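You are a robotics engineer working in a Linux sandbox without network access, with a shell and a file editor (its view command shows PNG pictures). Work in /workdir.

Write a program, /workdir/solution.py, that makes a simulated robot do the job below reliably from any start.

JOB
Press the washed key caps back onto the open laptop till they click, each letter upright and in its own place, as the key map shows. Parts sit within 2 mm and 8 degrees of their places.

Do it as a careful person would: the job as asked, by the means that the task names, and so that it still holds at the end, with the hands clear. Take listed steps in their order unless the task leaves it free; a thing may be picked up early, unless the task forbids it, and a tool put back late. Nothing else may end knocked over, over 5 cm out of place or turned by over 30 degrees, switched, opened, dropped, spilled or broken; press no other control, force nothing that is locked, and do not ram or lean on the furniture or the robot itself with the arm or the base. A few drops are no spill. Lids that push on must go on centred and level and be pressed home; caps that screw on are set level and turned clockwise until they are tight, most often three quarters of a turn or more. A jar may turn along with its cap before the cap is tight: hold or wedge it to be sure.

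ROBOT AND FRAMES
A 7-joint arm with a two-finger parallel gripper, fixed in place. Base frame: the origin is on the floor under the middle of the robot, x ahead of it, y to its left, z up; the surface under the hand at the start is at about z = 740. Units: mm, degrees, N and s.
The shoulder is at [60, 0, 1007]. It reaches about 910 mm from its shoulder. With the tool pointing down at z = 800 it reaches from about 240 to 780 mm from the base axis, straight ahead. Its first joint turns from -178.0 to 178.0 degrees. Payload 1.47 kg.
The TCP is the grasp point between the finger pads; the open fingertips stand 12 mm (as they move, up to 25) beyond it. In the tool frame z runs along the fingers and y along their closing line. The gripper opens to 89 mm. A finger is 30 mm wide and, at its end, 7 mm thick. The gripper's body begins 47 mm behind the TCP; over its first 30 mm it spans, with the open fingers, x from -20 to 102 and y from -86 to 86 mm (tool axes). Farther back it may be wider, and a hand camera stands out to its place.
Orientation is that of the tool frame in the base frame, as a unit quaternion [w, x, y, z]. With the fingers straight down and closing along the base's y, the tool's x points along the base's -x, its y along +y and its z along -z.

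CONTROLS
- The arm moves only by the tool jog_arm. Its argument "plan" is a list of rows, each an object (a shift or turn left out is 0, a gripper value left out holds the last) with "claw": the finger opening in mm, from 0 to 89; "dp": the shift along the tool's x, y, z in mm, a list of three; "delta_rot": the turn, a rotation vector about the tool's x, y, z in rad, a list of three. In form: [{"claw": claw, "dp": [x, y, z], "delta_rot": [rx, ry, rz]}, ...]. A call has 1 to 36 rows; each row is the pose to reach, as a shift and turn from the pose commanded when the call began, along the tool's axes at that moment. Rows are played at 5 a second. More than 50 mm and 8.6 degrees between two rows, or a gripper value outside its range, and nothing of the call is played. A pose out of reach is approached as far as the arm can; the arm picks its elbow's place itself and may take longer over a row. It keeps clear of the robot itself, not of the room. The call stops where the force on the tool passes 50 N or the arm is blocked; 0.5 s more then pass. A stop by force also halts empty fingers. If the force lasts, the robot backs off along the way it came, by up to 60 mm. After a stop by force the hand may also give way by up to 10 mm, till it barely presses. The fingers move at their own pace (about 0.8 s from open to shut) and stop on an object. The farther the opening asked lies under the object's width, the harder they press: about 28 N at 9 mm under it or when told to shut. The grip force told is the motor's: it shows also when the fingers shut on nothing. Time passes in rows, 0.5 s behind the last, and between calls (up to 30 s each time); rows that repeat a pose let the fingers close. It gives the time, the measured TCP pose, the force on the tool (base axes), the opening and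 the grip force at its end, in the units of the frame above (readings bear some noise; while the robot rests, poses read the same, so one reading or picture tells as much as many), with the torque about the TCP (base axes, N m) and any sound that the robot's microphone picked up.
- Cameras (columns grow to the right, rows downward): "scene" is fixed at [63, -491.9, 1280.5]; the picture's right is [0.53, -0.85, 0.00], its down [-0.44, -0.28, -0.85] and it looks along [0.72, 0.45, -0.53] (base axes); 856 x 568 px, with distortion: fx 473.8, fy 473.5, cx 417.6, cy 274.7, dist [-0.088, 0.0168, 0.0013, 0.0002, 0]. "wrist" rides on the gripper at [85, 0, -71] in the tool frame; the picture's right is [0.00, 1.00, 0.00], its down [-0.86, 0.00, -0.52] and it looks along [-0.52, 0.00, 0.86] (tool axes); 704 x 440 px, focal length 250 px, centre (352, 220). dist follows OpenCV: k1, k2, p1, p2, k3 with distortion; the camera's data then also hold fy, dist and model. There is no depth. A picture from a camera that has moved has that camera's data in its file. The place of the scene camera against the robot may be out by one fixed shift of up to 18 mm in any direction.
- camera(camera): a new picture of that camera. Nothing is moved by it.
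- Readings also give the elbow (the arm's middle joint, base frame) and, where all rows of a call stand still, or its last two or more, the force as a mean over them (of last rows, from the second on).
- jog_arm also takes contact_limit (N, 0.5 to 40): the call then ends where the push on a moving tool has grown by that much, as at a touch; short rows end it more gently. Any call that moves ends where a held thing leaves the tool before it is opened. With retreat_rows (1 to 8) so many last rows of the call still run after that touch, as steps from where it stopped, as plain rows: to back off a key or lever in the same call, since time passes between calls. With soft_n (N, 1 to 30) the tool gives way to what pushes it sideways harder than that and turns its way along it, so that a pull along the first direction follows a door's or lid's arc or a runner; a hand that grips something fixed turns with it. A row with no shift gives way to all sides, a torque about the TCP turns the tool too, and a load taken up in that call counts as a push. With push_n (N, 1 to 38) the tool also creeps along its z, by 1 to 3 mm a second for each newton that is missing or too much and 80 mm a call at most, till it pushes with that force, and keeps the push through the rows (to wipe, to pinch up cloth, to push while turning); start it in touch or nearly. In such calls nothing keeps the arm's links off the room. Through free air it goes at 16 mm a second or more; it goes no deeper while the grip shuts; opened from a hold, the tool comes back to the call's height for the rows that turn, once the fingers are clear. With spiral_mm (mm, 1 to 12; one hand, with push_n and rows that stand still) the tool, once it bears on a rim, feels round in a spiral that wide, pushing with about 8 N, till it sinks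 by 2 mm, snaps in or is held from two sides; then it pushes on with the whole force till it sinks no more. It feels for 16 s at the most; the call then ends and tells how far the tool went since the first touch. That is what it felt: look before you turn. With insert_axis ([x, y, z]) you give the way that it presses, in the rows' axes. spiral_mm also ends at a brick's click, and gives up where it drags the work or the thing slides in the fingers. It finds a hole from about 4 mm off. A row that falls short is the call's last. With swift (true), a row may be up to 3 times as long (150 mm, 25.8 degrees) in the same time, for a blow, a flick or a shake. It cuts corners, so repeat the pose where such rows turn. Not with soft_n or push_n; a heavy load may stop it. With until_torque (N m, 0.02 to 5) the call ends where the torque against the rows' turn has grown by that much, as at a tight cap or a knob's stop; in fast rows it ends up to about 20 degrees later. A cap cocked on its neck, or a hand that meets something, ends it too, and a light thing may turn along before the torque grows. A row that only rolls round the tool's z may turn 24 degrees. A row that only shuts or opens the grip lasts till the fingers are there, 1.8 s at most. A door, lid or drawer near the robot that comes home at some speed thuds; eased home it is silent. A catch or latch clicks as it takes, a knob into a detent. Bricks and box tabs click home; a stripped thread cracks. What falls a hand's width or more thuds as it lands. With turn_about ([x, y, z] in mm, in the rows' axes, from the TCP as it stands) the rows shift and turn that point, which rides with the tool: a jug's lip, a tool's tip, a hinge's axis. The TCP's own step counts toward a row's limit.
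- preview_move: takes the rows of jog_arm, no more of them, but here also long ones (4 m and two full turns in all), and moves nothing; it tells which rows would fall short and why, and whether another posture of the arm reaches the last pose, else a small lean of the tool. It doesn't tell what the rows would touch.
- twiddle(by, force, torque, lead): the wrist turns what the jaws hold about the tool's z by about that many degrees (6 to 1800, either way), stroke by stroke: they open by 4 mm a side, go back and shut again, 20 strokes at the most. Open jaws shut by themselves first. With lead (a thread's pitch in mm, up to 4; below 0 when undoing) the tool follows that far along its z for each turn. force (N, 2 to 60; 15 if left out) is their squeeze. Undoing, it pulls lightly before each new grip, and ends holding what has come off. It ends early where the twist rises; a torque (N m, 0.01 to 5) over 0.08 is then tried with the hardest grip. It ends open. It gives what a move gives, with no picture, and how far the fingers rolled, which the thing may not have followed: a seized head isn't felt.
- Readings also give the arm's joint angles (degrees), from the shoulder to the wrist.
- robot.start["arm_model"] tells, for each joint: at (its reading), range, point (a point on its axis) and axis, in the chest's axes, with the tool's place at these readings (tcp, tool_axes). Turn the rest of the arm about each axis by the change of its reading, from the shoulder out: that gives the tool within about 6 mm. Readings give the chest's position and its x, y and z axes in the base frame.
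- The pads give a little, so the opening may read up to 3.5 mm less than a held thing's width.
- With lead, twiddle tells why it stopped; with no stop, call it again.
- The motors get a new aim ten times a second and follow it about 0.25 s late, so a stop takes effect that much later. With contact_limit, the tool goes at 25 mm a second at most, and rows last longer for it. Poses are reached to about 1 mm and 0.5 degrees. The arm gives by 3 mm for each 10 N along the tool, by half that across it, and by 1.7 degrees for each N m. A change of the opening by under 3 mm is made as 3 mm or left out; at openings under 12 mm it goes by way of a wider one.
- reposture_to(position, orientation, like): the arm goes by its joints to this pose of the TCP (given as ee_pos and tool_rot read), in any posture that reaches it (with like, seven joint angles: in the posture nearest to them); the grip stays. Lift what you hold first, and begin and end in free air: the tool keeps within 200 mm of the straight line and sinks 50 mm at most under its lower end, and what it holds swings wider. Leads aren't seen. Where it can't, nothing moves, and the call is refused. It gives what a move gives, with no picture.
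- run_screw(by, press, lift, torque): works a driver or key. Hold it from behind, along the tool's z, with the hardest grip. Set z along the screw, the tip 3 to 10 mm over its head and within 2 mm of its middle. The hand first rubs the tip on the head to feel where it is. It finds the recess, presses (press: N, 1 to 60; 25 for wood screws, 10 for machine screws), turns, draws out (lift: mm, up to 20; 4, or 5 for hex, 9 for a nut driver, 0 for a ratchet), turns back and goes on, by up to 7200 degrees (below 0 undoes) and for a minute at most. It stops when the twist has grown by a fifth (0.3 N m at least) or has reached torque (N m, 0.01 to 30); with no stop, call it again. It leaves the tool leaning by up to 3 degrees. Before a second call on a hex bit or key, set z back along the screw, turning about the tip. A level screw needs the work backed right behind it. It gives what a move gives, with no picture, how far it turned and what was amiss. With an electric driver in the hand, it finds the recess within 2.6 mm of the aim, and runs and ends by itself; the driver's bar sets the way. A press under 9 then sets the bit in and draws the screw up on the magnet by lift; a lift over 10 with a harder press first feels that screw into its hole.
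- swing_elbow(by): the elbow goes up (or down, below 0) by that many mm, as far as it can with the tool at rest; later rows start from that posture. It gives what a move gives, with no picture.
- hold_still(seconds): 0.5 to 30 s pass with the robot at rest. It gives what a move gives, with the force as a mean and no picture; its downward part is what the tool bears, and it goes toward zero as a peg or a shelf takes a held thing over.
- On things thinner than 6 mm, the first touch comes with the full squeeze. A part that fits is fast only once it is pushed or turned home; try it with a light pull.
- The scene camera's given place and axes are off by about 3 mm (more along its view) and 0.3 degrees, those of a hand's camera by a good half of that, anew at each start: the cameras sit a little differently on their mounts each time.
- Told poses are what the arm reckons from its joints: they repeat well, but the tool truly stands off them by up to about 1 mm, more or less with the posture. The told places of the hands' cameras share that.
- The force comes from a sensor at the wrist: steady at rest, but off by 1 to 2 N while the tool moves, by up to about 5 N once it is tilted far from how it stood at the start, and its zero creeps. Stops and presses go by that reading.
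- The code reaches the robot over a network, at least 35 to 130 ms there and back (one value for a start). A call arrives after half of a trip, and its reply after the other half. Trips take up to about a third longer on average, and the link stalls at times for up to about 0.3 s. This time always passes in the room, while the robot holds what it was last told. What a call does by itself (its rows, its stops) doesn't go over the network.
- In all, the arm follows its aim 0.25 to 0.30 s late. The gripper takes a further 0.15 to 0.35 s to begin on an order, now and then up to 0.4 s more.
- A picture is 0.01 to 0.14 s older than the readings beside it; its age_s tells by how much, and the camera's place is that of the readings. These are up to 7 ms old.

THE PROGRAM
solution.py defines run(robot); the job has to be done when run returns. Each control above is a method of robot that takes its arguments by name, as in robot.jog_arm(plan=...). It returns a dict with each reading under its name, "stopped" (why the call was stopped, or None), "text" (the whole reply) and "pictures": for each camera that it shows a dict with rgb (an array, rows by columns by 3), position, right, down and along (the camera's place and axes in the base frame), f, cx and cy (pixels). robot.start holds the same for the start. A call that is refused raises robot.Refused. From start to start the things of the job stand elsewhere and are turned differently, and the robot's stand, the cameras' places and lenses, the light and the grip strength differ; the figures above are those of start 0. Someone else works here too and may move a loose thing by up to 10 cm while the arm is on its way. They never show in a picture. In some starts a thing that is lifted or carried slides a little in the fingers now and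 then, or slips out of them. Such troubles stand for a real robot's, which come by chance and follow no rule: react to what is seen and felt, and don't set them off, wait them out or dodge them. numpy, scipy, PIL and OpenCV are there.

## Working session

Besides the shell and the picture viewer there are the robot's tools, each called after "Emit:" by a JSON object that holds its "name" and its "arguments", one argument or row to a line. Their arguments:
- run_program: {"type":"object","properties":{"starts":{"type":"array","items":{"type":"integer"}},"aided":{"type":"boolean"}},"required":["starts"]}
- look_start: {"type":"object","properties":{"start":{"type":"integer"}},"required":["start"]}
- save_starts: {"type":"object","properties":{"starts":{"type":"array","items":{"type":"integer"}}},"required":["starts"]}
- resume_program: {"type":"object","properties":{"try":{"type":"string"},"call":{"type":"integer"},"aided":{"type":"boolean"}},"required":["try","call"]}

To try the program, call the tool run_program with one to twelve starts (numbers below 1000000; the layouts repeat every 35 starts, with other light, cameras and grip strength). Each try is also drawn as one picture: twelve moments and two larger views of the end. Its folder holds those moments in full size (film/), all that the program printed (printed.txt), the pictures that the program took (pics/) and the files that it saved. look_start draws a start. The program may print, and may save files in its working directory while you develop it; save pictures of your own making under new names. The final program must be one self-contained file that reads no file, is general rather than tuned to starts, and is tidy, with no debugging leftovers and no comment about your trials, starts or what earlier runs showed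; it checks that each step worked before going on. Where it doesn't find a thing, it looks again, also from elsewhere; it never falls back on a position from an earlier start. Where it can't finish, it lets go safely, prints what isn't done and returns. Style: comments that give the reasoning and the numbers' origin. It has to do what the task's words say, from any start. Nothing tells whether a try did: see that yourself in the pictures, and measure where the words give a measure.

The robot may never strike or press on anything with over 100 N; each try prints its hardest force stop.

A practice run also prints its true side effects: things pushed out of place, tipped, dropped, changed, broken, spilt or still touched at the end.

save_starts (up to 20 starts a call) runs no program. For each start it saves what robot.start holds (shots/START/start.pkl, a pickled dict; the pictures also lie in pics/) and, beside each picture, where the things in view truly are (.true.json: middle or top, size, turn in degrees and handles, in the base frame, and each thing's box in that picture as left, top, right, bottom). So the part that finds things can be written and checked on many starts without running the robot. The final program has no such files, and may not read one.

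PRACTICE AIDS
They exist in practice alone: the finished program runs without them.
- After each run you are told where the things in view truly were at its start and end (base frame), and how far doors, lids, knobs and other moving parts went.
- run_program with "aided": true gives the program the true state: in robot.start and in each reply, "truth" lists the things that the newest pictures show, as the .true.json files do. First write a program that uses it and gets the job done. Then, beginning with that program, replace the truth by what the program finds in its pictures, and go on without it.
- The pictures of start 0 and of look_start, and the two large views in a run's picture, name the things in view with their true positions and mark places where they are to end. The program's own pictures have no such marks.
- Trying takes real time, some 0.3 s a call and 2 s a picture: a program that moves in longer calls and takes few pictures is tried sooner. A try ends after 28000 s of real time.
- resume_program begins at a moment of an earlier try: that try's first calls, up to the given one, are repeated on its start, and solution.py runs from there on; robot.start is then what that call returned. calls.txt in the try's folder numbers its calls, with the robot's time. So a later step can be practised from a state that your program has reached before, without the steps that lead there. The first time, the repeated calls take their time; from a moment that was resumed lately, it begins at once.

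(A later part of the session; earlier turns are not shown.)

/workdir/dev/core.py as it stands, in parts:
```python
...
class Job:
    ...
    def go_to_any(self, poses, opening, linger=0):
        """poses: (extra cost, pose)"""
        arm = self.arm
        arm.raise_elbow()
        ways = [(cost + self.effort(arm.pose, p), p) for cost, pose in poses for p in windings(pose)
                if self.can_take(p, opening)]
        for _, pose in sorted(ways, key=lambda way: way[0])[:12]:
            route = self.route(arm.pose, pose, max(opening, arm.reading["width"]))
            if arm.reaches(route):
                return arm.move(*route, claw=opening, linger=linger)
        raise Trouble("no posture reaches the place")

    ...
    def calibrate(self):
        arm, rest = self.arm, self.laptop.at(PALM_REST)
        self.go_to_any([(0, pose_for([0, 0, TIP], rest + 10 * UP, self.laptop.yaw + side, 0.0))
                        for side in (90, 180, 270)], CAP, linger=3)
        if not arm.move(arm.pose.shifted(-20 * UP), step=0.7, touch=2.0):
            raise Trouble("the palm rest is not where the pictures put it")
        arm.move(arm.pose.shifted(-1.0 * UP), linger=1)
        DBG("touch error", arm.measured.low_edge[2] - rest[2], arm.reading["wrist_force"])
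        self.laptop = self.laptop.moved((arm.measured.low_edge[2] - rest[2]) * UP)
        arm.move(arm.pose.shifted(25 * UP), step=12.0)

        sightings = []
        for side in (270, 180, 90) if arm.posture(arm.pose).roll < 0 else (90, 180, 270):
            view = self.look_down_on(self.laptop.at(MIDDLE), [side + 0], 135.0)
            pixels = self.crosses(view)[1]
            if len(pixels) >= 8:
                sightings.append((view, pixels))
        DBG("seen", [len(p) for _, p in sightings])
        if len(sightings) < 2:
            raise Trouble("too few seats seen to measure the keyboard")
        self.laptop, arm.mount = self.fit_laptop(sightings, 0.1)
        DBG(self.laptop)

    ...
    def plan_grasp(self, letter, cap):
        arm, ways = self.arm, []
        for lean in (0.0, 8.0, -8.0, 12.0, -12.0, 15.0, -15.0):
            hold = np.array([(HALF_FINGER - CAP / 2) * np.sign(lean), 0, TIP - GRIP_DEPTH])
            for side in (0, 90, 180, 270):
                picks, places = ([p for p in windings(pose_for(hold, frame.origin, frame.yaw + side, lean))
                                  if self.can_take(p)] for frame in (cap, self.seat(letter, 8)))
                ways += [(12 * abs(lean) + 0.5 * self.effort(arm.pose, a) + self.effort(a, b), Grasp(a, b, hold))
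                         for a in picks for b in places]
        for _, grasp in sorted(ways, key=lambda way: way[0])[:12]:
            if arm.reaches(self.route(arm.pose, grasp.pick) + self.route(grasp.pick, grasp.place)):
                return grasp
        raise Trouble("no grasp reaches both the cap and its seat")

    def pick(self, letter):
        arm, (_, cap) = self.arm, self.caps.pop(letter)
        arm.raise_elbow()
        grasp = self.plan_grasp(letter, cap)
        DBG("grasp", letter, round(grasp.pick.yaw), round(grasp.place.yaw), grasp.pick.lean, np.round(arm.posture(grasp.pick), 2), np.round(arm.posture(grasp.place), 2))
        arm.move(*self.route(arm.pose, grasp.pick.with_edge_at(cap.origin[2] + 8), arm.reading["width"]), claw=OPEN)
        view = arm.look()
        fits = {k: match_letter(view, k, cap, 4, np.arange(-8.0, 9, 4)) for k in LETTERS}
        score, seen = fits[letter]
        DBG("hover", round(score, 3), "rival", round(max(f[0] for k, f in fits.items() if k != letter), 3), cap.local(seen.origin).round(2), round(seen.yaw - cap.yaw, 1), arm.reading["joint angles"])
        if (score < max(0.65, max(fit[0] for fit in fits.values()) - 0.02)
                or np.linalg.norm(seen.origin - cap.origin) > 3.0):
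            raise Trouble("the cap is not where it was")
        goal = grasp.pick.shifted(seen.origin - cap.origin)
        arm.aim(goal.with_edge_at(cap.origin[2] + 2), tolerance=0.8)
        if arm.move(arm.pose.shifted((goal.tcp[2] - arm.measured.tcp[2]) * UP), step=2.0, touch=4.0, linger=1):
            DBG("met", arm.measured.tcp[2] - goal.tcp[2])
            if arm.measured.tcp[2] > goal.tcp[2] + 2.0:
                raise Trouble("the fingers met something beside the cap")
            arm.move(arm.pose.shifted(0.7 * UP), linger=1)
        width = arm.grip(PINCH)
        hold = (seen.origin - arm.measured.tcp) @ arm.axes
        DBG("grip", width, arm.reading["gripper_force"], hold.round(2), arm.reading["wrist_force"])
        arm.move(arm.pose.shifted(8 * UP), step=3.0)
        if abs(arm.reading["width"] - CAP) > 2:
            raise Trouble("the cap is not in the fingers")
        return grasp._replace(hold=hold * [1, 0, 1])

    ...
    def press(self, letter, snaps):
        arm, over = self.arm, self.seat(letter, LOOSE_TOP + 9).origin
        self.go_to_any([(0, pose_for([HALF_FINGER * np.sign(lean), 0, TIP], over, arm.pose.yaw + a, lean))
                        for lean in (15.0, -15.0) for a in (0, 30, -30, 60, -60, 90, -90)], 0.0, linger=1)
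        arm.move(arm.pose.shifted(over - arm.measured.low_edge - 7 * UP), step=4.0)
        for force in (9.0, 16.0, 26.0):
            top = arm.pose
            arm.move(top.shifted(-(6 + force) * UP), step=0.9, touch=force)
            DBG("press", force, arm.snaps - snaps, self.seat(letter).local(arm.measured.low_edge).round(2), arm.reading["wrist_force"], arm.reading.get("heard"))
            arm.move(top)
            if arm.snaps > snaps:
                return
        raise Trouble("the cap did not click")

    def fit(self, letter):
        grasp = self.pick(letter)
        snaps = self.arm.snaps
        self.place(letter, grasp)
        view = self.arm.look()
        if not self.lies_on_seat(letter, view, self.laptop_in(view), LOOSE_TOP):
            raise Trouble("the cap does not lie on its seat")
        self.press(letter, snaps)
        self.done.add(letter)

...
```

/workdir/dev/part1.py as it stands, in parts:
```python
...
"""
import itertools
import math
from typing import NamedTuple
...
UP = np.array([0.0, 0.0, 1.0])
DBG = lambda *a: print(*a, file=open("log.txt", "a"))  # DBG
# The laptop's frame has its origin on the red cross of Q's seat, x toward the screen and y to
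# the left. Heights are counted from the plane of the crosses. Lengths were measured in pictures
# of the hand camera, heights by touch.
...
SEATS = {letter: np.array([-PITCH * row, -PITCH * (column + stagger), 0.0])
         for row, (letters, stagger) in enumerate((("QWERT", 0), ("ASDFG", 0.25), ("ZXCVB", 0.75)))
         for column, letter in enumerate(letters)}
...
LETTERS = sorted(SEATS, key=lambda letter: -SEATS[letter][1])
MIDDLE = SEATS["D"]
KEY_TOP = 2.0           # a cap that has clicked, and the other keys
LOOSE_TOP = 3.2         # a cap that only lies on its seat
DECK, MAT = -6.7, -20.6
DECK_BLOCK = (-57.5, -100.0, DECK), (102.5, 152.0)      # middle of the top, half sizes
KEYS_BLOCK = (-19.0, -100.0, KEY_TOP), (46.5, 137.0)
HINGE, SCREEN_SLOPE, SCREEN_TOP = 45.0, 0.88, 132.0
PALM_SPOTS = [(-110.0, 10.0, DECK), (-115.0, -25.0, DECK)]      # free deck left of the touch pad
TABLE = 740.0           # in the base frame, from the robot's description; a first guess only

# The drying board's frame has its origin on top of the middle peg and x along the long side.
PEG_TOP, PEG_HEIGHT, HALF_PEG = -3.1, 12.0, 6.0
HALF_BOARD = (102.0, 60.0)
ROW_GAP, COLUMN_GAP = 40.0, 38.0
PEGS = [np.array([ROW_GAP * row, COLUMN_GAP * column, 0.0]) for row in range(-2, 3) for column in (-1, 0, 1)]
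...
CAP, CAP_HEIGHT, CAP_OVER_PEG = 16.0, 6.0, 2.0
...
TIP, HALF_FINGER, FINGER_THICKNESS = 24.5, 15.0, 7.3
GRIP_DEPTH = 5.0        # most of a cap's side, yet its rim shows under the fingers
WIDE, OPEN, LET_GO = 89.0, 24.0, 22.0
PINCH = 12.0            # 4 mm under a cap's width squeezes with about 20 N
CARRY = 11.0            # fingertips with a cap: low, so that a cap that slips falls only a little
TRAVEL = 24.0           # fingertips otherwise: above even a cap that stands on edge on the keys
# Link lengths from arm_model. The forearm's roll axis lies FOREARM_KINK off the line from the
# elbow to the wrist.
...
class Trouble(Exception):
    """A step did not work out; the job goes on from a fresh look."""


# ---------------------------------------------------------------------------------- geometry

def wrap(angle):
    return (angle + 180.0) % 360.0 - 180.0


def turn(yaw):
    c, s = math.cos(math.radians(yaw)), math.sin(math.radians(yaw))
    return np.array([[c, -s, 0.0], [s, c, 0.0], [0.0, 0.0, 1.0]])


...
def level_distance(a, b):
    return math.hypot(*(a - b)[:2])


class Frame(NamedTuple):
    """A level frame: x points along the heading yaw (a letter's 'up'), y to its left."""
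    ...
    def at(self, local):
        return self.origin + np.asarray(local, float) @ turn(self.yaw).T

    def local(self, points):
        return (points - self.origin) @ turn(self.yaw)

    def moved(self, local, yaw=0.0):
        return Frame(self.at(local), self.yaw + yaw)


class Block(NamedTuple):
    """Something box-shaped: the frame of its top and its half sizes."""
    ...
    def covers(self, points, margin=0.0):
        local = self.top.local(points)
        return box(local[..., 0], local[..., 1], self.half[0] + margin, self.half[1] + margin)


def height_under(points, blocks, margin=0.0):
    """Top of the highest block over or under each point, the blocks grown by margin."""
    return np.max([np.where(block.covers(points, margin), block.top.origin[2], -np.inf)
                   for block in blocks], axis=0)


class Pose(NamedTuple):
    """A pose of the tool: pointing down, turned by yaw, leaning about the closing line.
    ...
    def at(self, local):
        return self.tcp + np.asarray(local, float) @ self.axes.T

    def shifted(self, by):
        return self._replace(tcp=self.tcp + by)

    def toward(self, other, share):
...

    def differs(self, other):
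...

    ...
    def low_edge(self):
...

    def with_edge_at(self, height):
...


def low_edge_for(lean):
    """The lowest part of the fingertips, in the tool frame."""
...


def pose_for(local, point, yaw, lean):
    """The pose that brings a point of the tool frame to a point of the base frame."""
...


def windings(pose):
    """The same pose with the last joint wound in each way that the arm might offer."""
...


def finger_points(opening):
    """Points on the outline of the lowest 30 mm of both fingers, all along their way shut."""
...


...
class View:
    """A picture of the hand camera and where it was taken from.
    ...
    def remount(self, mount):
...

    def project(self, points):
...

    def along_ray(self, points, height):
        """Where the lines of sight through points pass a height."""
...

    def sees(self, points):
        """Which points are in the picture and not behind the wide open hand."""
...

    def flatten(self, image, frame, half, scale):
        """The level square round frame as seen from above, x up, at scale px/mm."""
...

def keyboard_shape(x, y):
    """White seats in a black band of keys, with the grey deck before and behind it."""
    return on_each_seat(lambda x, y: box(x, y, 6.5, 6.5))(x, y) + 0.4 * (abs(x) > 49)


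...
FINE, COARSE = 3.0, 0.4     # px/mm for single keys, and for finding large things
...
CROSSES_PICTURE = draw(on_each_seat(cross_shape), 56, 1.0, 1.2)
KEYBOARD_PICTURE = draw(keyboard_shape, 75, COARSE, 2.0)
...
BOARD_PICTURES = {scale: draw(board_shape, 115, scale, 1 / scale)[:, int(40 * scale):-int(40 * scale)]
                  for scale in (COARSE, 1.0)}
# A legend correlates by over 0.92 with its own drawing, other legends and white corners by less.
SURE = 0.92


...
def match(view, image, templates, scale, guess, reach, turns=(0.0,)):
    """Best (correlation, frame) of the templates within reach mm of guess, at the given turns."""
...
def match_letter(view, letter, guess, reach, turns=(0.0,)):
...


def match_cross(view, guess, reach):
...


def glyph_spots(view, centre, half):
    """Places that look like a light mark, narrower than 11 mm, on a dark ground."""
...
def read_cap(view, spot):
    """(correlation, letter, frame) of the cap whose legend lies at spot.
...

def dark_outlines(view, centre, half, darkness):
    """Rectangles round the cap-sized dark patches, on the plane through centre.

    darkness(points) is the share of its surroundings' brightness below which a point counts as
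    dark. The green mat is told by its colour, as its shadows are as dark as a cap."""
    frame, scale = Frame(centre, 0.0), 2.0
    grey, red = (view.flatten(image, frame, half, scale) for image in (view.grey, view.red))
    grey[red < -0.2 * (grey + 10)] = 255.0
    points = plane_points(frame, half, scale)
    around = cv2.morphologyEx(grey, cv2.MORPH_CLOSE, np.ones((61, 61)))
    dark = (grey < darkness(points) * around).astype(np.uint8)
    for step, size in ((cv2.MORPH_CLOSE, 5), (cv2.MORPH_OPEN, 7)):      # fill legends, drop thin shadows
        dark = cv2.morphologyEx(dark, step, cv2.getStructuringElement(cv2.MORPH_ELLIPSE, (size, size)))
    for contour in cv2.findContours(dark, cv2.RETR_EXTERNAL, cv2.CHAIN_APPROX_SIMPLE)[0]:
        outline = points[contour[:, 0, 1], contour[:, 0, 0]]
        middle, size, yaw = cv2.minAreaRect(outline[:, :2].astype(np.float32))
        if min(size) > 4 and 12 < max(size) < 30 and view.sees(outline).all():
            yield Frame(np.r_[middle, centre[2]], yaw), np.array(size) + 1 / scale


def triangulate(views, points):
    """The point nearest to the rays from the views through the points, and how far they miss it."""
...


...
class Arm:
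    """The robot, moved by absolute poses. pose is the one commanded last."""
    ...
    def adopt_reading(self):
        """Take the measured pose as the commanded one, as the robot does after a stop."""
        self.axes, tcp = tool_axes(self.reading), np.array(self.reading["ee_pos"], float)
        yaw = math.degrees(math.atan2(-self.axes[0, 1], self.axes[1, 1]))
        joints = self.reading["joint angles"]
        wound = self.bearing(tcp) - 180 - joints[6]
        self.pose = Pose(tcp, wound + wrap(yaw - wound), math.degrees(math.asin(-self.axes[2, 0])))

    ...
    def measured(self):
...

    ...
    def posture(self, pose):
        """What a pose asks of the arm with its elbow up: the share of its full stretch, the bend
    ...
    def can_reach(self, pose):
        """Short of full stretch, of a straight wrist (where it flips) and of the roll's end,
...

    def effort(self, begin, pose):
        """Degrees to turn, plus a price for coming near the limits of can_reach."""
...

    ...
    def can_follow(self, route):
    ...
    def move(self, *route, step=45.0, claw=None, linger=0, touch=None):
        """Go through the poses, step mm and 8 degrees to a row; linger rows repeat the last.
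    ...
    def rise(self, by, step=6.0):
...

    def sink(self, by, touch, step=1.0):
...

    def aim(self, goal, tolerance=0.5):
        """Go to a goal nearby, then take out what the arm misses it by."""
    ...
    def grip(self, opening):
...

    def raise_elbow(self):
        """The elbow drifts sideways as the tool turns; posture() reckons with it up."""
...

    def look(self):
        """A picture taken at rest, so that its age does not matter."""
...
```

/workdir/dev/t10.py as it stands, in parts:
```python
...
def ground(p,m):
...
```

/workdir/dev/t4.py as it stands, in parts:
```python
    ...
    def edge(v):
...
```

```bash
cd /workdir; cat > dev/part2.py <<'EOF'


# ------------------------------------------------------------------------------------- bench

class Cap(NamedTuple):
    """A cap that is still to be fitted. Without a letter, size is its outline from above."""
    letter: str
    score: float
    top: Frame
    size: tuple = (CAP, CAP)

    @property
    def block(self):
        return Block(self.top, (self.size[0] / 2, self.size[1] / 2))

    @property
    def middle(self):
        return self.top.origin - CAP_HEIGHT / 2 * UP


class Bench:
    """What is known of the things on the bench, and how to move the hand among them."""

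    def __init__(self, arm):
        self.arm = arm
        self.laptop = self.board = None
        self.caps = []
        self.done = set()

    @property
    def missing(self):
        return [letter for letter in LETTERS if letter not in self.done]

    def level(self, height):
        return self.laptop.origin[2] + height

    def seat(self, letter, height=0.0):
        return self.laptop.moved(SEATS[letter] + height * UP)

    def laptop_block(self, part):
        return Block(self.laptop.moved(part[0]), part[1])

    def blocks(self):
        """Mat, laptop, board and pegs."""
        return [Block(self.laptop.moved(MAT * UP), (np.inf, np.inf)),
                self.laptop_block(DECK_BLOCK), self.laptop_block(KEYS_BLOCK),
                Block(self.board.moved(-PEG_HEIGHT * UP), HALF_BOARD),
                *(Block(self.board.moved(peg), (HALF_PEG, HALF_PEG)) for peg in PEGS)]

    def is_on_peg(self, top):
        return (min(level_distance(top, peg) for peg in self.board.at(PEGS)) < 4
                and abs(top[2] - self.level(PEG_TOP + CAP_OVER_PEG)) < 3.5)

    def is_on_palm_rest(self, top):
        """Well inside the deck, and a hand's turning circle away from the keys."""
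        x, y, _ = self.laptop.local(top)
        return -150 < x < -92 and -45 < y < 42

    def is_clear(self, pose, opening):
        """Whether the hand stays off the screen and the key map, and its body off all else."""
        half = 42 + opening / 2
        body = [(20, half, -47), (-20, half, -47), (40, half, -90), (-40, half, -90),
                (85, 30, -55), (107, 30, -75), (-60, 30, -88)]      # last: camera, box on the back
        tips = [(side * HALF_FINGER, opening / 2 + 10, TIP) for side in (-1, 1)]
        outline = [(x, share * y, z) for x, y, z in body + tips for share in (-1, -0.5, 0, 0.5, 1)]
        x, y, z = self.laptop.local(pose.at(outline)).T
        in_screen = (y < 56) & (y > -260) & (x > 36) & (z < np.minimum((x - HINGE) * SCREEN_SLOPE, SCREEN_TOP) + 14)
        in_map = (x > 222 + 0.35 * z) & (z < 260)       # it stands behind the laptop, leaning back
        too_low = z < np.where(y < 200, KEY_TOP + 4, 17)    # beyond the board, a tray stands to 13
        return not ((in_screen | in_map).any() or too_low[:5 * len(body)].any())

    def can_take(self, pose, opening=OPEN):
        return self.arm.can_reach(pose) and self.is_clear(pose, opening)

    def route(self, begin, goal, opening=OPEN, height=TRAVEL):
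        """Up to height, across, and down to goal; upright or away from the screen if need be."""
        def raised(pose):
            return pose.with_edge_at(max(pose.low_edge[2], self.level(height)))

        def drawn_back(pose):
            beyond = max(0.0, self.laptop.local(pose.low_edge)[0] + 20)
            return pose.shifted(-beyond * turn(self.laptop.yaw)[:, 0])

        def upright(pose):
            return pose_for(low_edge_for(0.0), pose.low_edge, pose.yaw, 0.0)

        first, last = raised(begin), raised(goal)
        near = drawn_back(first), drawn_back(last)
        for between in ([], [upright(first), upright(last)], near, [near[0], *map(upright, near), near[1]]):
            # Between two leans the low edge changes sides and dips, hence the margin.
            stops = [first, *between, last]
            if all(self.can_take(a.toward(b, share), opening) for a, b in zip(stops, stops[1:])
                   for share in np.linspace(0.1, 0.9, 9) if a.differs(b)):
                return [p for p, before in zip(stops, [begin] + stops)
                        if p.differs(before) and p.differs(goal)] + [goal]
        raise Trouble("no clear way leads there")

    def go_to_any(self, choices, opening, linger=0):
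        """Go to the best of the (cost, pose) choices that can be reached; tells its index."""
        arm = self.arm
        arm.raise_elbow()
        ways = [(cost + arm.effort(arm.pose, pose), index, pose) for index, (cost, plain) in enumerate(choices)
                for pose in windings(plain) if self.can_take(pose, opening)]
        for _, index, pose in sorted(ways, key=lambda way: way[0])[:30]:
            with contextlib.suppress(NoWay):
                route = self.route(arm.pose, pose, max(opening, arm.width))
                if arm.can_follow(route):
                    arm.move(*route, claw=opening, linger=linger)
                    return index
        raise NoWay("no posture reaches the place")

    def look_down_on(self, point, yaws, height):
        """A view of point from that high up and as nearly from above as the arm can manage.

        The point comes to lie 15 degrees off the tool's axis, well before the fingertips. Leaning
        back by 20 degrees then puts the camera straight over it."""
        choices = []
        for yaw, lean, back in itertools.product(yaws, (-20.0, -10.0, 0.0, 10.0), range(0, 181, 30)):
            over = Frame(point + height * UP, self.arm.bearing(point)).at([-back, 0, 0])
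            eye = Frame(over, yaw).at([-height * math.tan(math.radians(15 + lean)), 0, 0])
            pose = pose_for(self.arm.mount[:3], eye, yaw, lean)
            if pose.low_edge[2] > self.level(TRAVEL):
                choices.append((5 * (lean + 20) + 4 * back, pose))
        self.go_to_any(choices, WIDE)
        return self.arm.look()

    def look_at_seats(self, sides, height):
        return self.look_down_on(self.laptop.at(MIDDLE), [self.laptop.yaw + side for side in sides], height)


# ------------------------------------------------------------------------------------ finding

class Finder:
    """Finds the laptop, the board and the caps, and enters them in the bench."""

    def __init__(self, bench):
        self.bench, self.arm = bench, bench.arm

    # ---- the laptop

    def overviews(self):
        """The start's picture, then pictures from high up with the arm swung to either side."""
        arm = self.arm
        yield View(arm.robot.start["pictures"]["wrist"], arm.robot.start, arm.mount)
        for bearing in (0.0, -25.0, -50.0, 25.0):
            arm.rise(max(0.0, TABLE + 300 - arm.pose.tcp[2]), step=45.0)
            arm.move(Pose(Frame(arm.shoulder * [1, 1, 0], bearing).at([400, 0, TABLE + 330]), bearing - 180, 0.0))
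            yield arm.look()

    def marks(self, view, laptop, reach):
        """(place on the laptop, place seen) of each seat's cross, or of its cap's legend."""
        found = []
        for letter, seat in SEATS.items():
            if letter in self.bench.done:
                seat = seat + KEY_TOP * UP
                score, frame = match_letter(view, letter, laptop.moved(seat), reach)
            else:
                score, frame = match_cross(view, laptop.moved(seat), reach)
            if score > 0.78:
                found.append((seat, frame.origin))
        return found

    def fit_laptop(self, first, sightings, height_error):
        """The laptop's frame and the camera's mount that best explain the (view, marks) pairs.

        Each error is divided by what it may be: 0.15 px for a mark, 2 mm and 0.17 degrees for the
        mount, 0.2 mm for the arm's pose in each view."""
        told = self.arm.mount
        pixels = [view.project(np.array([seen for _, seen in marks])) for view, marks in sightings]

        def errors(p):
            laptop, misses = first.moved(p[:3], p[3]), []
            for (view, marks), seen, offset in zip(sightings, pixels, p[10:].reshape(-1, 3)):
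                view.remount(told + p[4:10])
                misses.append((view.project(laptop.at([seat for seat, _ in marks]) + offset) - seen).ravel() / 0.15)
            return np.concatenate(misses + [p[2:3] / height_error, p[4:7] / 2.0, p[7:10] / 0.003, p[10:] / 0.2])

        p = least_squares(errors, np.zeros(10 + 3 * len(sightings)), loss="soft_l1", x_scale="jac").x
        DBG("fit", np.round(p[:10], 3).tolist())
        for view, _ in sightings:
            view.remount(told)
        return first.moved(p[:3], p[3]), told + p[4:10]

    def guess_laptop(self, view, reach):
        """Frames that the laptop may have in this view: by its crosses, then by each fitted cap."""
        laptop = self.bench.laptop
        _, middle = match(view, view.red, [CROSSES_PICTURE], 1.0, laptop.moved(MIDDLE), reach,
                          np.arange(-30.0, 31, 1.5))
        yield middle.moved(-MIDDLE)
        for spot in glyph_spots(view, laptop.at(MIDDLE + KEY_TOP * UP), reach + 50) if self.bench.done else ():
            score, letter, frame = read_cap(view, spot)
            if score > READABLE and letter in self.bench.done:
                yield frame._replace(yaw=wrap(frame.yaw)).moved(-SEATS[letter] - KEY_TOP * UP)

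    def measure_laptop(self, reach, height_error):
        """The laptop's frame from a view of its seats, taken from another side if need be."""
        for sides in ((90, 180, 270), (90,), (270,), (180,)):
            with contextlib.suppress(NoWay):
                view = self.bench.look_at_seats(sides, 175.0)
                for laptop in self.guess_laptop(view, reach):
                    for needed in (5, 10):      # the first fit brings the farther marks within reach
                        marks = self.marks(view, laptop, 5)
                        DBG("marks", len(marks))
                        if len(marks) < needed:
                            break
                        laptop, _ = self.fit_laptop(laptop, [(view, marks)], height_error)
                    else:
                        return laptop
        raise Trouble("the seats are not to be seen")

    def feel_height(self):
        """Pictures give heights to a millimetre or two, too rough for a 6 mm cap; a touch does better."""
        arm, bench = self.arm, self.bench
        spot = bench.laptop.at(PALM_SPOTS[0])
        bench.go_to_any([(0, pose_for(low_edge_for(0.0), spot + 10 * UP, bench.laptop.yaw + side, 0.0))
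                         for side in (90, 180, 270)], CAP, linger=3)
        if not arm.sink(20, touch=2.0, step=0.7):
            raise Trouble("the palm rest is not where the pictures put it")
        arm.move(arm.pose.shifted(-1.0 * UP), linger=1)     # the hand gives way after a stop
        DBG("touch error", arm.measured.low_edge[2] - spot[2], arm.reading["wrist_force"])
        bench.laptop = bench.laptop.moved((arm.measured.low_edge[2] - spot[2]) * UP)
        arm.rise(25, step=12.0)

    def calibrate_camera(self):
        """Views from opposite sides tell an error of the mount from one of the laptop's place."""
        arm, bench, sightings = self.arm, self.bench, []
        for side in (270, 180, 90) if arm.posture(arm.pose)[2] < 0 else (90, 180, 270):
            with contextlib.suppress(NoWay):
                view = bench.look_at_seats([side], 135.0)
                marks = self.marks(view, bench.laptop, 6)
                if len(marks) >= 8:
                    sightings.append((view, marks))
        DBG("seen", [len(m) for _, m in sightings])
        if len(sightings) < 2:
            raise Trouble("too few seats were seen to measure the keyboard")
        bench.laptop, arm.mount = self.fit_laptop(bench.laptop, sightings, 0.1)
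        DBG(bench.laptop)

    def find_laptop(self):
        arm, bench = self.arm, self.bench
        for view in self.overviews():
            ahead = Frame(np.r_[view.tcp[:2], TABLE - MAT], arm.bearing(view.tcp)).moved([150, 0, 0])
            score, middle = match(view, view.grey, [KEYBOARD_PICTURE], COARSE, ahead, 650, np.arange(-90.0, 90, 4))
            DBG("keyboard", score, middle)
            if score < 0.45:
                continue
            # The pattern is nearly the same both ways round; the laptop faces the robot.
            away = arm.bearing(middle.origin)
            bench.laptop = Frame(middle.origin, away + wrap(2 * (middle.yaw - away)) / 2).moved(-MIDDLE)
            try:
                bench.laptop = self.measure_laptop(30, 20.0)
                self.feel_height()
                self.calibrate_camera()
                return
            except Trouble as trouble:
                print(f"Looking again for the laptop: {trouble}.")
        raise Trouble("the laptop's bare seats were not found")

    def follow_laptop(self):
        """Take up the laptop's new place if someone has moved it."""
        now = self.measure_laptop(120, 0.1)
        DBG("follow", self.bench.laptop.local(now.origin).round(2), round(now.yaw - self.bench.laptop.yaw, 2))
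        if max(level_distance(now.at(s), self.bench.laptop.at(s)) for s in SEATS.values()) > 1.5:
            self.bench.laptop = now

    def laptop_in(self, view):
        """The laptop's frame as this view has it, which cancels the arm's error in this posture."""
        laptop = self.bench.laptop
        shifts = [seen - laptop.at(seat) for seat, seen in self.marks(view, laptop, 3)]
        DBG("shift", len(shifts), np.median(shifts, 0).round(2) if shifts else None)
        if len(shifts) < 2:
            raise Trouble("the keyboard is not where it was")
        return Frame(laptop.origin + np.median(shifts, 0), laptop.yaw)

    def shows_on_seat(self, view, letters, height):
        """Those of the letters that the view shows upright on their seats, within 2 mm and 8 degrees."""
        laptop, seated = self.laptop_in(view), []
        for letter in letters:
            seat = laptop.moved(SEATS[letter] + height * UP)
            score, cap = match_letter(view, letter, seat, 4, np.arange(-12.0, 13, 4))
            DBG("seated", letter, round(score, 3), seat.local(cap.origin).round(2), round(cap.yaw - seat.yaw, 1))
            if score > 0.75 and level_distance(cap.origin, seat.origin) < 1.9 and abs(cap.yaw - seat.yaw) < 8:
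                seated.append(letter)
        return seated

    # ---- the board

    def find_board(self):
        """Look where it was last, then round the laptop, till a view holds all its corners."""
        bench, laptop = self.bench, self.bench.laptop
        corners = [(x * HALF_BOARD[0], y * HALF_BOARD[1], 0) for x in (-1, 1) for y in (-1, 1)]
        places = [laptop.moved([x, y, PEG_TOP]) for x, y in BOARD_STATIONS]
        for place in [bench.board] + places if bench.board else places:
            with contextlib.suppress(NoWay):
                for _ in range(3):
                    view = bench.look_down_on(place.origin, [place.yaw + 90, place.yaw + 270], 240.0)
                    plate = Frame(place.origin - PEG_HEIGHT * UP, laptop.yaw)
                    score, plate = match(view, view.white, [BOARD_PICTURES[COARSE]], COARSE, plate, 130,
                                         np.arange(-90.0, 90, 4))
                    if score < 0.5:
                        break
                    score, plate = match(view, view.white, [BOARD_PICTURES[1.0]], 1.0, plate, 8, np.arange(-4.0, 5))
                    place = plate.moved(PEG_HEIGHT * UP)
                    DBG("board", round(score, 2), place.origin.round(1), round(place.yaw, 1), view.sees(plate.at(corners)))
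                    if score > 0.62 and view.sees(plate.at(corners)).all():
                        bench.board = place
                        return
        raise Trouble("the drying board was not found")

    # ---- the caps

    def may_be_cap(self, top):
        """Whether a loose cap's top can be there: on something near, and not one of the keys."""
        bench = self.bench
        blocks = bench.blocks()
        x, y, z = bench.laptop.local(top)
        if x > HINGE and -260 < y < 56:
            return False
        if bench.laptop_block(KEYS_BLOCK).covers(top, -4) and z < KEY_TOP + 3:
            return z > -1 and any(level_distance(top, bench.seat(k).origin) < 8 for k in bench.missing)
        return (any(block.covers(top, 120) for block in blocks[1:])
                and height_under(top, blocks, -CAP / 2) - 1 < top[2] < height_under(top, blocks, CAP) + CAP + 1)

    def read_caps(self, first, second, centre):
        """The caps whose legends first shows, their heights measured with second."""
        bench = self.bench
        for spot in glyph_spots(first, centre, 110):
            score, letter, frame = read_cap(first, spot)
            if score < READABLE or letter in bench.done or not is_cap_coloured(first, frame):
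                continue
            again, other = max((match_letter(second, letter, Frame(first.along_ray(frame.origin, z), frame.yaw), 2)
                                for z in bench.level(np.arange(MAT + 2, 14, 4))), key=lambda fit: fit[0])
            top, miss = triangulate([first, second], [frame.origin, other.origin])
            DBG("  read", letter, round(score, 3), round(again, 3), round(miss, 2), bench.laptop.local(top).round(1), self.may_be_cap(top))
            if again > READABLE - 0.05 and miss < 1.0 and self.may_be_cap(top):
                # Where the cap's height is known, that is better than the two views' measure.
                if bench.is_on_peg(top):
                    top = first.along_ray(frame.origin, bench.level(PEG_TOP + CAP_OVER_PEG))
                elif bench.is_on_palm_rest(top) and top[2] < bench.level(DECK + CAP_HEIGHT + 4):
                    top = first.along_ray(frame.origin, bench.level(DECK + CAP_HEIGHT))
                yield Cap(letter, score, Frame(top, frame.yaw))

    def darkness(self, view, points):
        """How dark a cap is against white or the mat, and against the grey deck. Zero hides what
        is dark but known: the laptop's sides and keys, and the caps already read."""
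        def hides(block, depth, margin):
            heights = block.top.origin[2] - np.linspace(0, depth, 3)
            return np.any([block.covers(view.along_ray(points, z), margin) for z in heights], axis=0)

        bench = self.bench
        deck = bench.laptop_block(DECK_BLOCK)
        share = np.where(hides(deck, 0, -2), 0.8, np.where(hides(deck, DECK - MAT, 1), 0.0, 0.55))
        share[hides(bench.laptop_block(KEYS_BLOCK), KEY_TOP - DECK, 2.5)] = 0.0
        for cap in bench.caps:
            if cap.letter:
                share[hides(cap.block, CAP_HEIGHT, 1.5)] = 0.0
        return share

    def blank_caps(self, views, centre):
        """The caps that show no legend: face down, on edge or steeply tilted."""
        outlines = [list(dark_outlines(view, centre, 110, functools.partial(self.darkness, view))) for view in views]
        eye = views[0].position
        for (frame, size), (other, _) in itertools.product(*outlines):
            middle, miss = triangulate(views, [frame.origin, other.origin])
            top = middle + CAP_HEIGHT / 2 * UP
            if miss < 1.5 and self.may_be_cap(top):
                top[2] = max(top[2], height_under(top, self.bench.blocks(), -3) + CAP_HEIGHT)
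                nearness = (eye[2] - middle[2]) / (eye[2] - centre[2])
                # The score lies under any legend's; the view most nearly from above wins.
                score = 0.5 - level_distance(eye, middle) / 1000
                DBG("  blank", self.bench.laptop.local(top).round(1), (size * nearness).round(1), round(frame.yaw), round(miss, 2))
                yield Cap("", score, Frame(top, frame.yaw), tuple(size * nearness))

    def enter(self, cap):
        """Keep the best sighting of each letter and of each place."""
        def is_same(other):
            return (cap.letter and other.letter == cap.letter) or np.linalg.norm(other.middle - cap.middle) < 8

        if all(cap.score > other.score for other in self.bench.caps if is_same(other)):
            self.bench.caps = [other for other in self.bench.caps if not is_same(other)] + [cap]

    def survey(self, station):
        """Enter the caps round a frame, from two views 55 mm apart in one posture."""
        arm, bench = self.arm, self.bench
        one = bench.look_down_on(station.origin, [station.yaw + 90, station.yaw + 270], 160.0)
        arm.move(arm.pose.shifted(-55 * turn(bench.laptop.yaw)[:, 0]))      # away from the screen
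        self.take_in(one, arm.look(), station.origin)

    def take_in(self, one, two, centre):
        for cap in [*self.read_caps(one, two, centre), *self.read_caps(two, one, centre)]:
            self.enter(cap)
        for cap in list(self.blank_caps((one, two), centre)):
            self.enter(cap)

    def search(self, lead=None):
        """List the caps afresh: at lead and on the board, then farther afield till none lacks."""
        bench = self.bench
        bench.caps = []
        self.find_board()
        likely = [] if lead is None else [Frame(np.r_[lead[:2], bench.level(PEG_TOP)], bench.laptop.yaw)]
        likely += [bench.board.moved([x, 0, 0]) for x in (-50, 50)]
        farther = [bench.laptop.moved([x, y, PEG_TOP]) for x, y in CAP_STATIONS]
        farther += [bench.board.moved([x, y, 0]) for x, y in ((-50, 80), (50, 80), (-150, 0), (150, 0))]
        for count, station in enumerate(likely + farther):
            found = [cap for cap in bench.caps if cap.letter or count >= len(likely)]
            if len(found) >= len(bench.missing):
                break
            with contextlib.suppress(NoWay):
                self.survey(station)
        DBG("CAPS", [(c.letter, round(c.score, 2), c.top.origin.round().tolist()) for c in bench.caps if not (c.letter and bench.is_on_peg(c.top.origin))], len(bench.caps), len(bench.missing))

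    def look_closer(self, cap):
        """The cap as it shows from straight above."""
        bench = self.bench
        self.survey(Frame(np.r_[cap.middle[:2], bench.level(PEG_TOP)], bench.laptop.yaw))
        near = [other for other in bench.caps if level_distance(other.middle, cap.middle) < 12]
        if not near:
            raise Trouble("no cap is there after all")
        cap = min(near, key=lambda other: level_distance(other.middle, cap.middle))
        bench.caps = [other for other in bench.caps if other is not cap]
        return cap


# ---------------------------------------------------------------------------------------- job

class Grasp(NamedTuple):
    """Poses with a cap between the fingers on its peg and over its seat, and where its top is
    in the tool frame."""
    pick: Pose
    place: Pose
    hold: np.ndarray


class Job:
    def __init__(self, robot):
        self.arm = Arm(robot)
        self.bench = Bench(self.arm)
        self.finder = Finder(self.bench)
        self.failed_at = []
        self.dice = np.random.default_rng(0)

    def failures(self, cap):
        return sum(level_distance(cap.middle, place) < 10 for place in self.failed_at)

    # ---- taking and leaving

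    def close_on(self, goal, height):
        """Lower the open fingers from height to goal, shut them and lift the cap a little.

        Tells the pose in which they shut."""
        arm = self.arm
        arm.aim(goal.with_edge_at(height), tolerance=0.8)
        if arm.sink(arm.measured.tcp[2] - goal.tcp[2], touch=4.0, step=2.0):
            DBG("met", arm.measured.tcp[2] - goal.tcp[2])
            if arm.measured.tcp[2] > goal.tcp[2] + 2.0:
                raise Trouble("the fingers met something beside the cap")
            arm.move(arm.pose.shifted(0.7 * UP), linger=1)
        arm.grip(PINCH)
        shut = arm.measured
        DBG("grip", arm.width, arm.reading["gripper_force"], (shut.tcp - goal.tcp).round(1), arm.reading["wrist_force"])
        arm.rise(8, step=3.0)
        if not self.holds_cap():
            raise Trouble("the fingers did not get the cap")
        return shut

    def holds_cap(self):
        """Something between the pads, as wide as a cap or its diagonal."""
        return PINCH + 1.5 < self.arm.width < 24 and self.arm.reading["gripper_force"] > 5

    def set_down(self, most):
        """Lower the held cap till it or a finger touches, and leave it there."""
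        arm = self.arm
        touched = arm.sink(most, touch=2.0)
        DBG("set down", touched, self.bench.laptop.local(arm.measured.low_edge).round(1))
        arm.grip(max(OPEN, arm.width + 5))
        arm.rise(12, step=4.0)
        if not touched:
            raise Trouble("nothing was under the cap")

    def let_go(self):
        """After a trouble: leave whatever is held on what lies under it, and get the hand clear."""
        with contextlib.suppress(Trouble):
            if self.holds_cap():
                self.set_down(self.arm.pose.low_edge[2] - self.bench.level(MAT - 3))
            elif self.arm.width > PINCH + 1.5 and self.arm.reading["gripper_force"] > 5:
                self.arm.grip(min(WIDE, self.arm.width + 5))
        with contextlib.suppress(Trouble):
            self.arm.rise(max(0.0, self.bench.level(TRAVEL) - self.arm.pose.low_edge[2]), step=15.0)

    # ---- from the peg to the seat

    def carry_route(self, begin, top, place):
        """The way of a cap whose top is at top, with the hand at begin.

        It leaves the board along a lane between the pegs, where a cap that slips lands flat on
        the plate, and is turned upright before it comes to its row's bare seats."""
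        bench = self.bench
        stops = [begin.with_edge_at(bench.level(CARRY))]
        if bench.is_on_peg(top):
            (x, y, _), (to_x, to_y, _) = bench.board.local(top), bench.board.local(place.low_edge)
            side = np.sign(to_y)
            lane = x + ROW_GAP / 2 * np.sign(to_x - x if abs(x) < 1.5 * ROW_GAP else -x)
            # The lane's entry is given twice, or the arm would cut that corner.
            path = [(lane, y), (lane, y), (lane, side * COLUMN_GAP)] if side * y < COLUMN_GAP / 2 else []
            path.append((lane if path else x, side * (HALF_BOARD[1] + 15)))
            poses = (stops[0].shifted((bench.board.at([*point, 0]) - top) * [1, 1, 0]) for point in path)
            stops += list(itertools.takewhile(bench.can_take, poses))
        before = place.shifted(30 * turn(bench.laptop.yaw)[:, 1])
        return stops + bench.route(stops[-1], before, height=CARRY) + [place]

    def plan_grasp(self, cap):
        """The easiest of the grasps by any two sides. Leaning stretches the arm's reach; the cap
        then sits near the fingers' low edge."""
        arm, bench, ways = self.arm, self.bench, []
        seat = bench.seat(cap.letter)
        for lean, side in itertools.product((0.0, 8.0, -8.0, 12.0, -12.0, 15.0, -15.0), (0, 90, 180, 270)):
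            hold = np.array([(HALF_FINGER - CAP / 2) * np.sign(lean), 0, TIP - GRIP_DEPTH])
            pick = pose_for(hold, cap.top.origin, cap.top.yaw + side, lean)
            place = pose_for(hold, seat.origin, seat.yaw + side, lean).with_edge_at(bench.level(CARRY))
            others = [other.block for other in bench.caps] + bench.blocks()
            fingers = pick.at(finger_points(OPEN))
            crowded = (height_under(fingers, others, 1.0) > fingers[:, 2] + 1.5).any()
            for a, b in itertools.product(*(filter(bench.can_take, windings(p)) for p in (pick, place))):
                cost = 12 * abs(lean) + 1000 * crowded + 0.5 * arm.effort(arm.pose, a) + arm.effort(a, b)
                ways.append((cost + self.dice.uniform(0, 200 * self.failures(cap)), Grasp(a, b, hold)))
        for _, grasp in sorted(ways, key=lambda way: way[0])[:20]:
            with contextlib.suppress(NoWay):
                if arm.can_follow(bench.route(arm.pose, grasp.pick)
                                  + self.carry_route(grasp.pick, cap.top.origin, grasp.place)):
                    return grasp
        raise NoWay("no grasp reaches both the cap and its seat")

    def pick(self, cap):
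        """Read the cap once more from just above, as it may have been moved, and take it."""
        arm, top = self.arm, cap.top
        arm.raise_elbow()
        grasp = self.plan_grasp(cap)
        DBG("grasp", cap.letter, round(grasp.pick.yaw), round(grasp.place.yaw), grasp.pick.lean)
        arm.move(*self.bench.route(arm.pose, grasp.pick.with_edge_at(top.origin[2] + 8), max(OPEN, arm.width)),
                 claw=OPEN)
        view = arm.look()
        fits = {letter: match_letter(view, letter, top, 5, np.arange(-8.0, 9, 4)) for letter in LETTERS}
        score, seen = fits[cap.letter]
        DBG("hover", round(score, 3), "rival", round(max(f[0] for k, f in fits.items() if k != cap.letter), 3), top.local(seen.origin).round(2), round(seen.yaw - top.yaw, 1), arm.reading["joint angles"])
        if score < max(0.65, max(fit[0] for fit in fits.values()) - 0.02) or level_distance(seen.origin, top.origin) > 4:
            raise Trouble("the cap is not where it was")
        shut = self.close_on(grasp.pick.shifted(seen.origin - top.origin), top.origin[2] + 2)
        return grasp._replace(hold=(seen.origin - shut.tcp) @ shut.axes * [1, 0, 1])     # the fingers centre it

    def place(self, cap, grasp):
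        """Carry the cap over its seat, see both in one picture, and lay it on."""
        arm, bench = self.arm, self.bench
        arm.move(*self.carry_route(arm.pose, cap.top.origin, grasp.place), step=25.0)
        view = arm.look()
        expected = Frame(arm.measured.at(grasp.hold), bench.laptop.yaw)
        score, seen = match_letter(view, cap.letter, expected, 5, np.arange(-8.0, 9, 4))
        DBG("held", round(score, 3), ((seen.origin - expected.origin) @ arm.axes).round(2), round(seen.yaw - expected.yaw, 1), arm.width, arm.reading["joint angles"])
        if score < 0.65 or not self.holds_cap():
            raise Trouble("the cap does not sit in the fingers as it did")
        # The camera looks at 45 degrees, so a slide down the fingers shows like one across them;
        # taking half of what shows is wrong by half of either.
        centre = (seen.origin + expected.origin) / 2
        goal = arm.measured.shifted((self.finder.laptop_in(view).at(SEATS[cap.letter]) - centre) * [1, 1, 0])
        floor = bench.level(KEY_TOP + 0.8)      # the fingers stay off the neighbouring keys
        arm.aim(goal.with_edge_at(floor + 3.5))
        touched = arm.sink(arm.measured.low_edge[2] - floor, touch=3.0)
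        DBG("set", touched, (arm.measured.tcp - goal.with_edge_at(floor).tcp).round(2), arm.reading["wrist_force"])
        arm.grip(LET_GO)
        arm.rise(12)

    def press(self, letter, clicks):
        """Press the cap that lies on its seat till the count of clicks passes clicks.

        The shut fingers are wider than a key; leaned, only their low edge comes down."""
        arm, bench = self.arm, self.bench
        over = bench.seat(letter, LOOSE_TOP + 11).origin
        bench.go_to_any([(0, pose_for(low_edge_for(lean), over, arm.pose.yaw + by, lean))
                         for lean in (15.0, -15.0) for by in (0, 30, -30, 60, -60, 90, -90)],
                        0.0, linger=1, height=CARRY)
        if arm.move(arm.pose.shifted(over - arm.measured.low_edge - 9 * UP), step=3.0, touch=4.0):
            raise Trouble("something lies over the seat")
        above = arm.pose
        for force in (9.0, 16.0, 26.0):     # push fits take 6 to 30 N; no more than needed
            arm.move(above.shifted(-(6 + force) * UP), step=0.9, touch=force)
            height = bench.laptop.local(arm.measured.low_edge)[2]
            DBG("press", force, arm.clicks - clicks, bench.seat(letter).local(arm.measured.low_edge).round(2), arm.reading["wrist_force"], arm.reading.get("heard"))
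            arm.move(above)
            # Shut fingertips are 0.8 mm shorter than TIP, so a cap that is home stops them lower
            # than KEY_TOP, and one that rests on something else higher than LOOSE_TOP.
            if arm.clicks > clicks or height > LOOSE_TOP:
                break
        if arm.clicks == clicks and height > KEY_TOP - 0.3:
            raise Trouble("the cap did not click")
        bench.done.add(letter)

    def fit(self, cap):
        grasp = self.pick(cap)
        clicks = self.arm.clicks
        self.place(cap, grasp)
        if not self.finder.shows_on_seat(self.arm.look(), [cap.letter], LOOSE_TOP):
            raise Trouble("the cap does not lie on its seat")
        self.press(cap.letter, clicks)

    # ---- caps that went astray

    def grips_for(self, cap, margin):
        """(cost, pose, opening) of the grips that fit between the things round a cap, margin mm off.

        The lanes between the pegs are narrower than a finger. A leaning hand gets a corner of its
        fingers into one; an upright hand can open wide and sweep the cap in between two pegs."""
        bench = self.bench
        blocks = [block for block in bench.blocks() + [other.block for other in bench.caps]
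                  if block.covers(cap.middle, 50)]
        outline = cap.top.moved(-CAP_HEIGHT * UP).at(
            [(x * cap.size[0], y * cap.size[1], 0) for x, y in itertools.product((-0.5, 0, 0.5), repeat=2)])
        flank = [(x, 0, z) for x in np.arange(-7.5, 8) for z in np.arange(-2.5, 3)]     # one to a mm2
        styles = [(lean, along, 0) for lean in (0.0, 15.0, -15.0, -30.0, -45.0) for along in range(-12, 13, 3)]
        styles += [(0.0, along, aside) for along in (-6, 0, 6) for aside in range(-14, 15, 2) if aside]
        yaws = [cap.top.yaw + by for by in range(0, 360, 15)]
        yaws += [thing.yaw + by for thing in (bench.board, bench.laptop) for by in range(0, 360, 90)]
        for yaw in yaws:
            frame = Frame(cap.middle, yaw)
            extent = np.ptp(frame.local(outline)[:, 1])
            askew = abs(wrap(4 * (yaw - cap.top.yaw))) / 4
            if extent < PINCH + 2:
                continue
            for (lean, along, aside), slack in itertools.product(styles, (2.0, 6.0)):
                sweep = outline + np.linspace(0, 1, 5)[:, None, None] * (frame.at([0, aside, 0]) - frame.origin)
                if aside and (height_under(sweep, blocks, 0.3) > sweep[..., 2] + 2).any():
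                    continue
                opening = extent + 2 * (abs(aside) + slack)
                pose = pose_for(low_edge_for(lean), frame.at([along, aside, -4]), yaw, lean)
                fingers = pose.at(finger_points(opening))
                pose = pose.shifted(max(0.0, (height_under(fingers, blocks, margin) - fingers[:, 2]).max() + 0.7) * UP)
                x, _, z = ((frame.at(flank) - pose.tcp) @ pose.axes).T
                area = np.sum((abs(x) < HALF_FINGER) & (z < TIP))
                if area >= 14:      # a finger's corner that is 4 mm down the cap's side holds it
                    cost = askew + 0.4 * abs(lean) + abs(aside) + 0.5 * abs(along) - min(area, 45) - 2 * slack
                    yield 20 * cost, pose, opening

    def grab(self, cap):
        """Take a cap however it lies; tells where its middle is in the tool frame.

        The dice make another grip win where one has failed before."""
        bench = self.bench
        height = max(cap.top.origin[2] + 8, bench.level(KEY_TOP + 4))
        grips = [(cost + price + self.dice.uniform(0, 400 * self.failures(cap)), pose, opening)
                 for margin, price in ((2.0, 0), (0.8, 300)) for cost, pose, opening in self.grips_for(cap, margin)
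                 if any(bench.can_take(p, opening) for p in windings(pose))]
        grips = sorted(grips, key=lambda grip: grip[0])[:60]
        if not grips:
            raise Trouble("the fingers have no room beside the cap")
        widest = max(opening for _, _, opening in grips)
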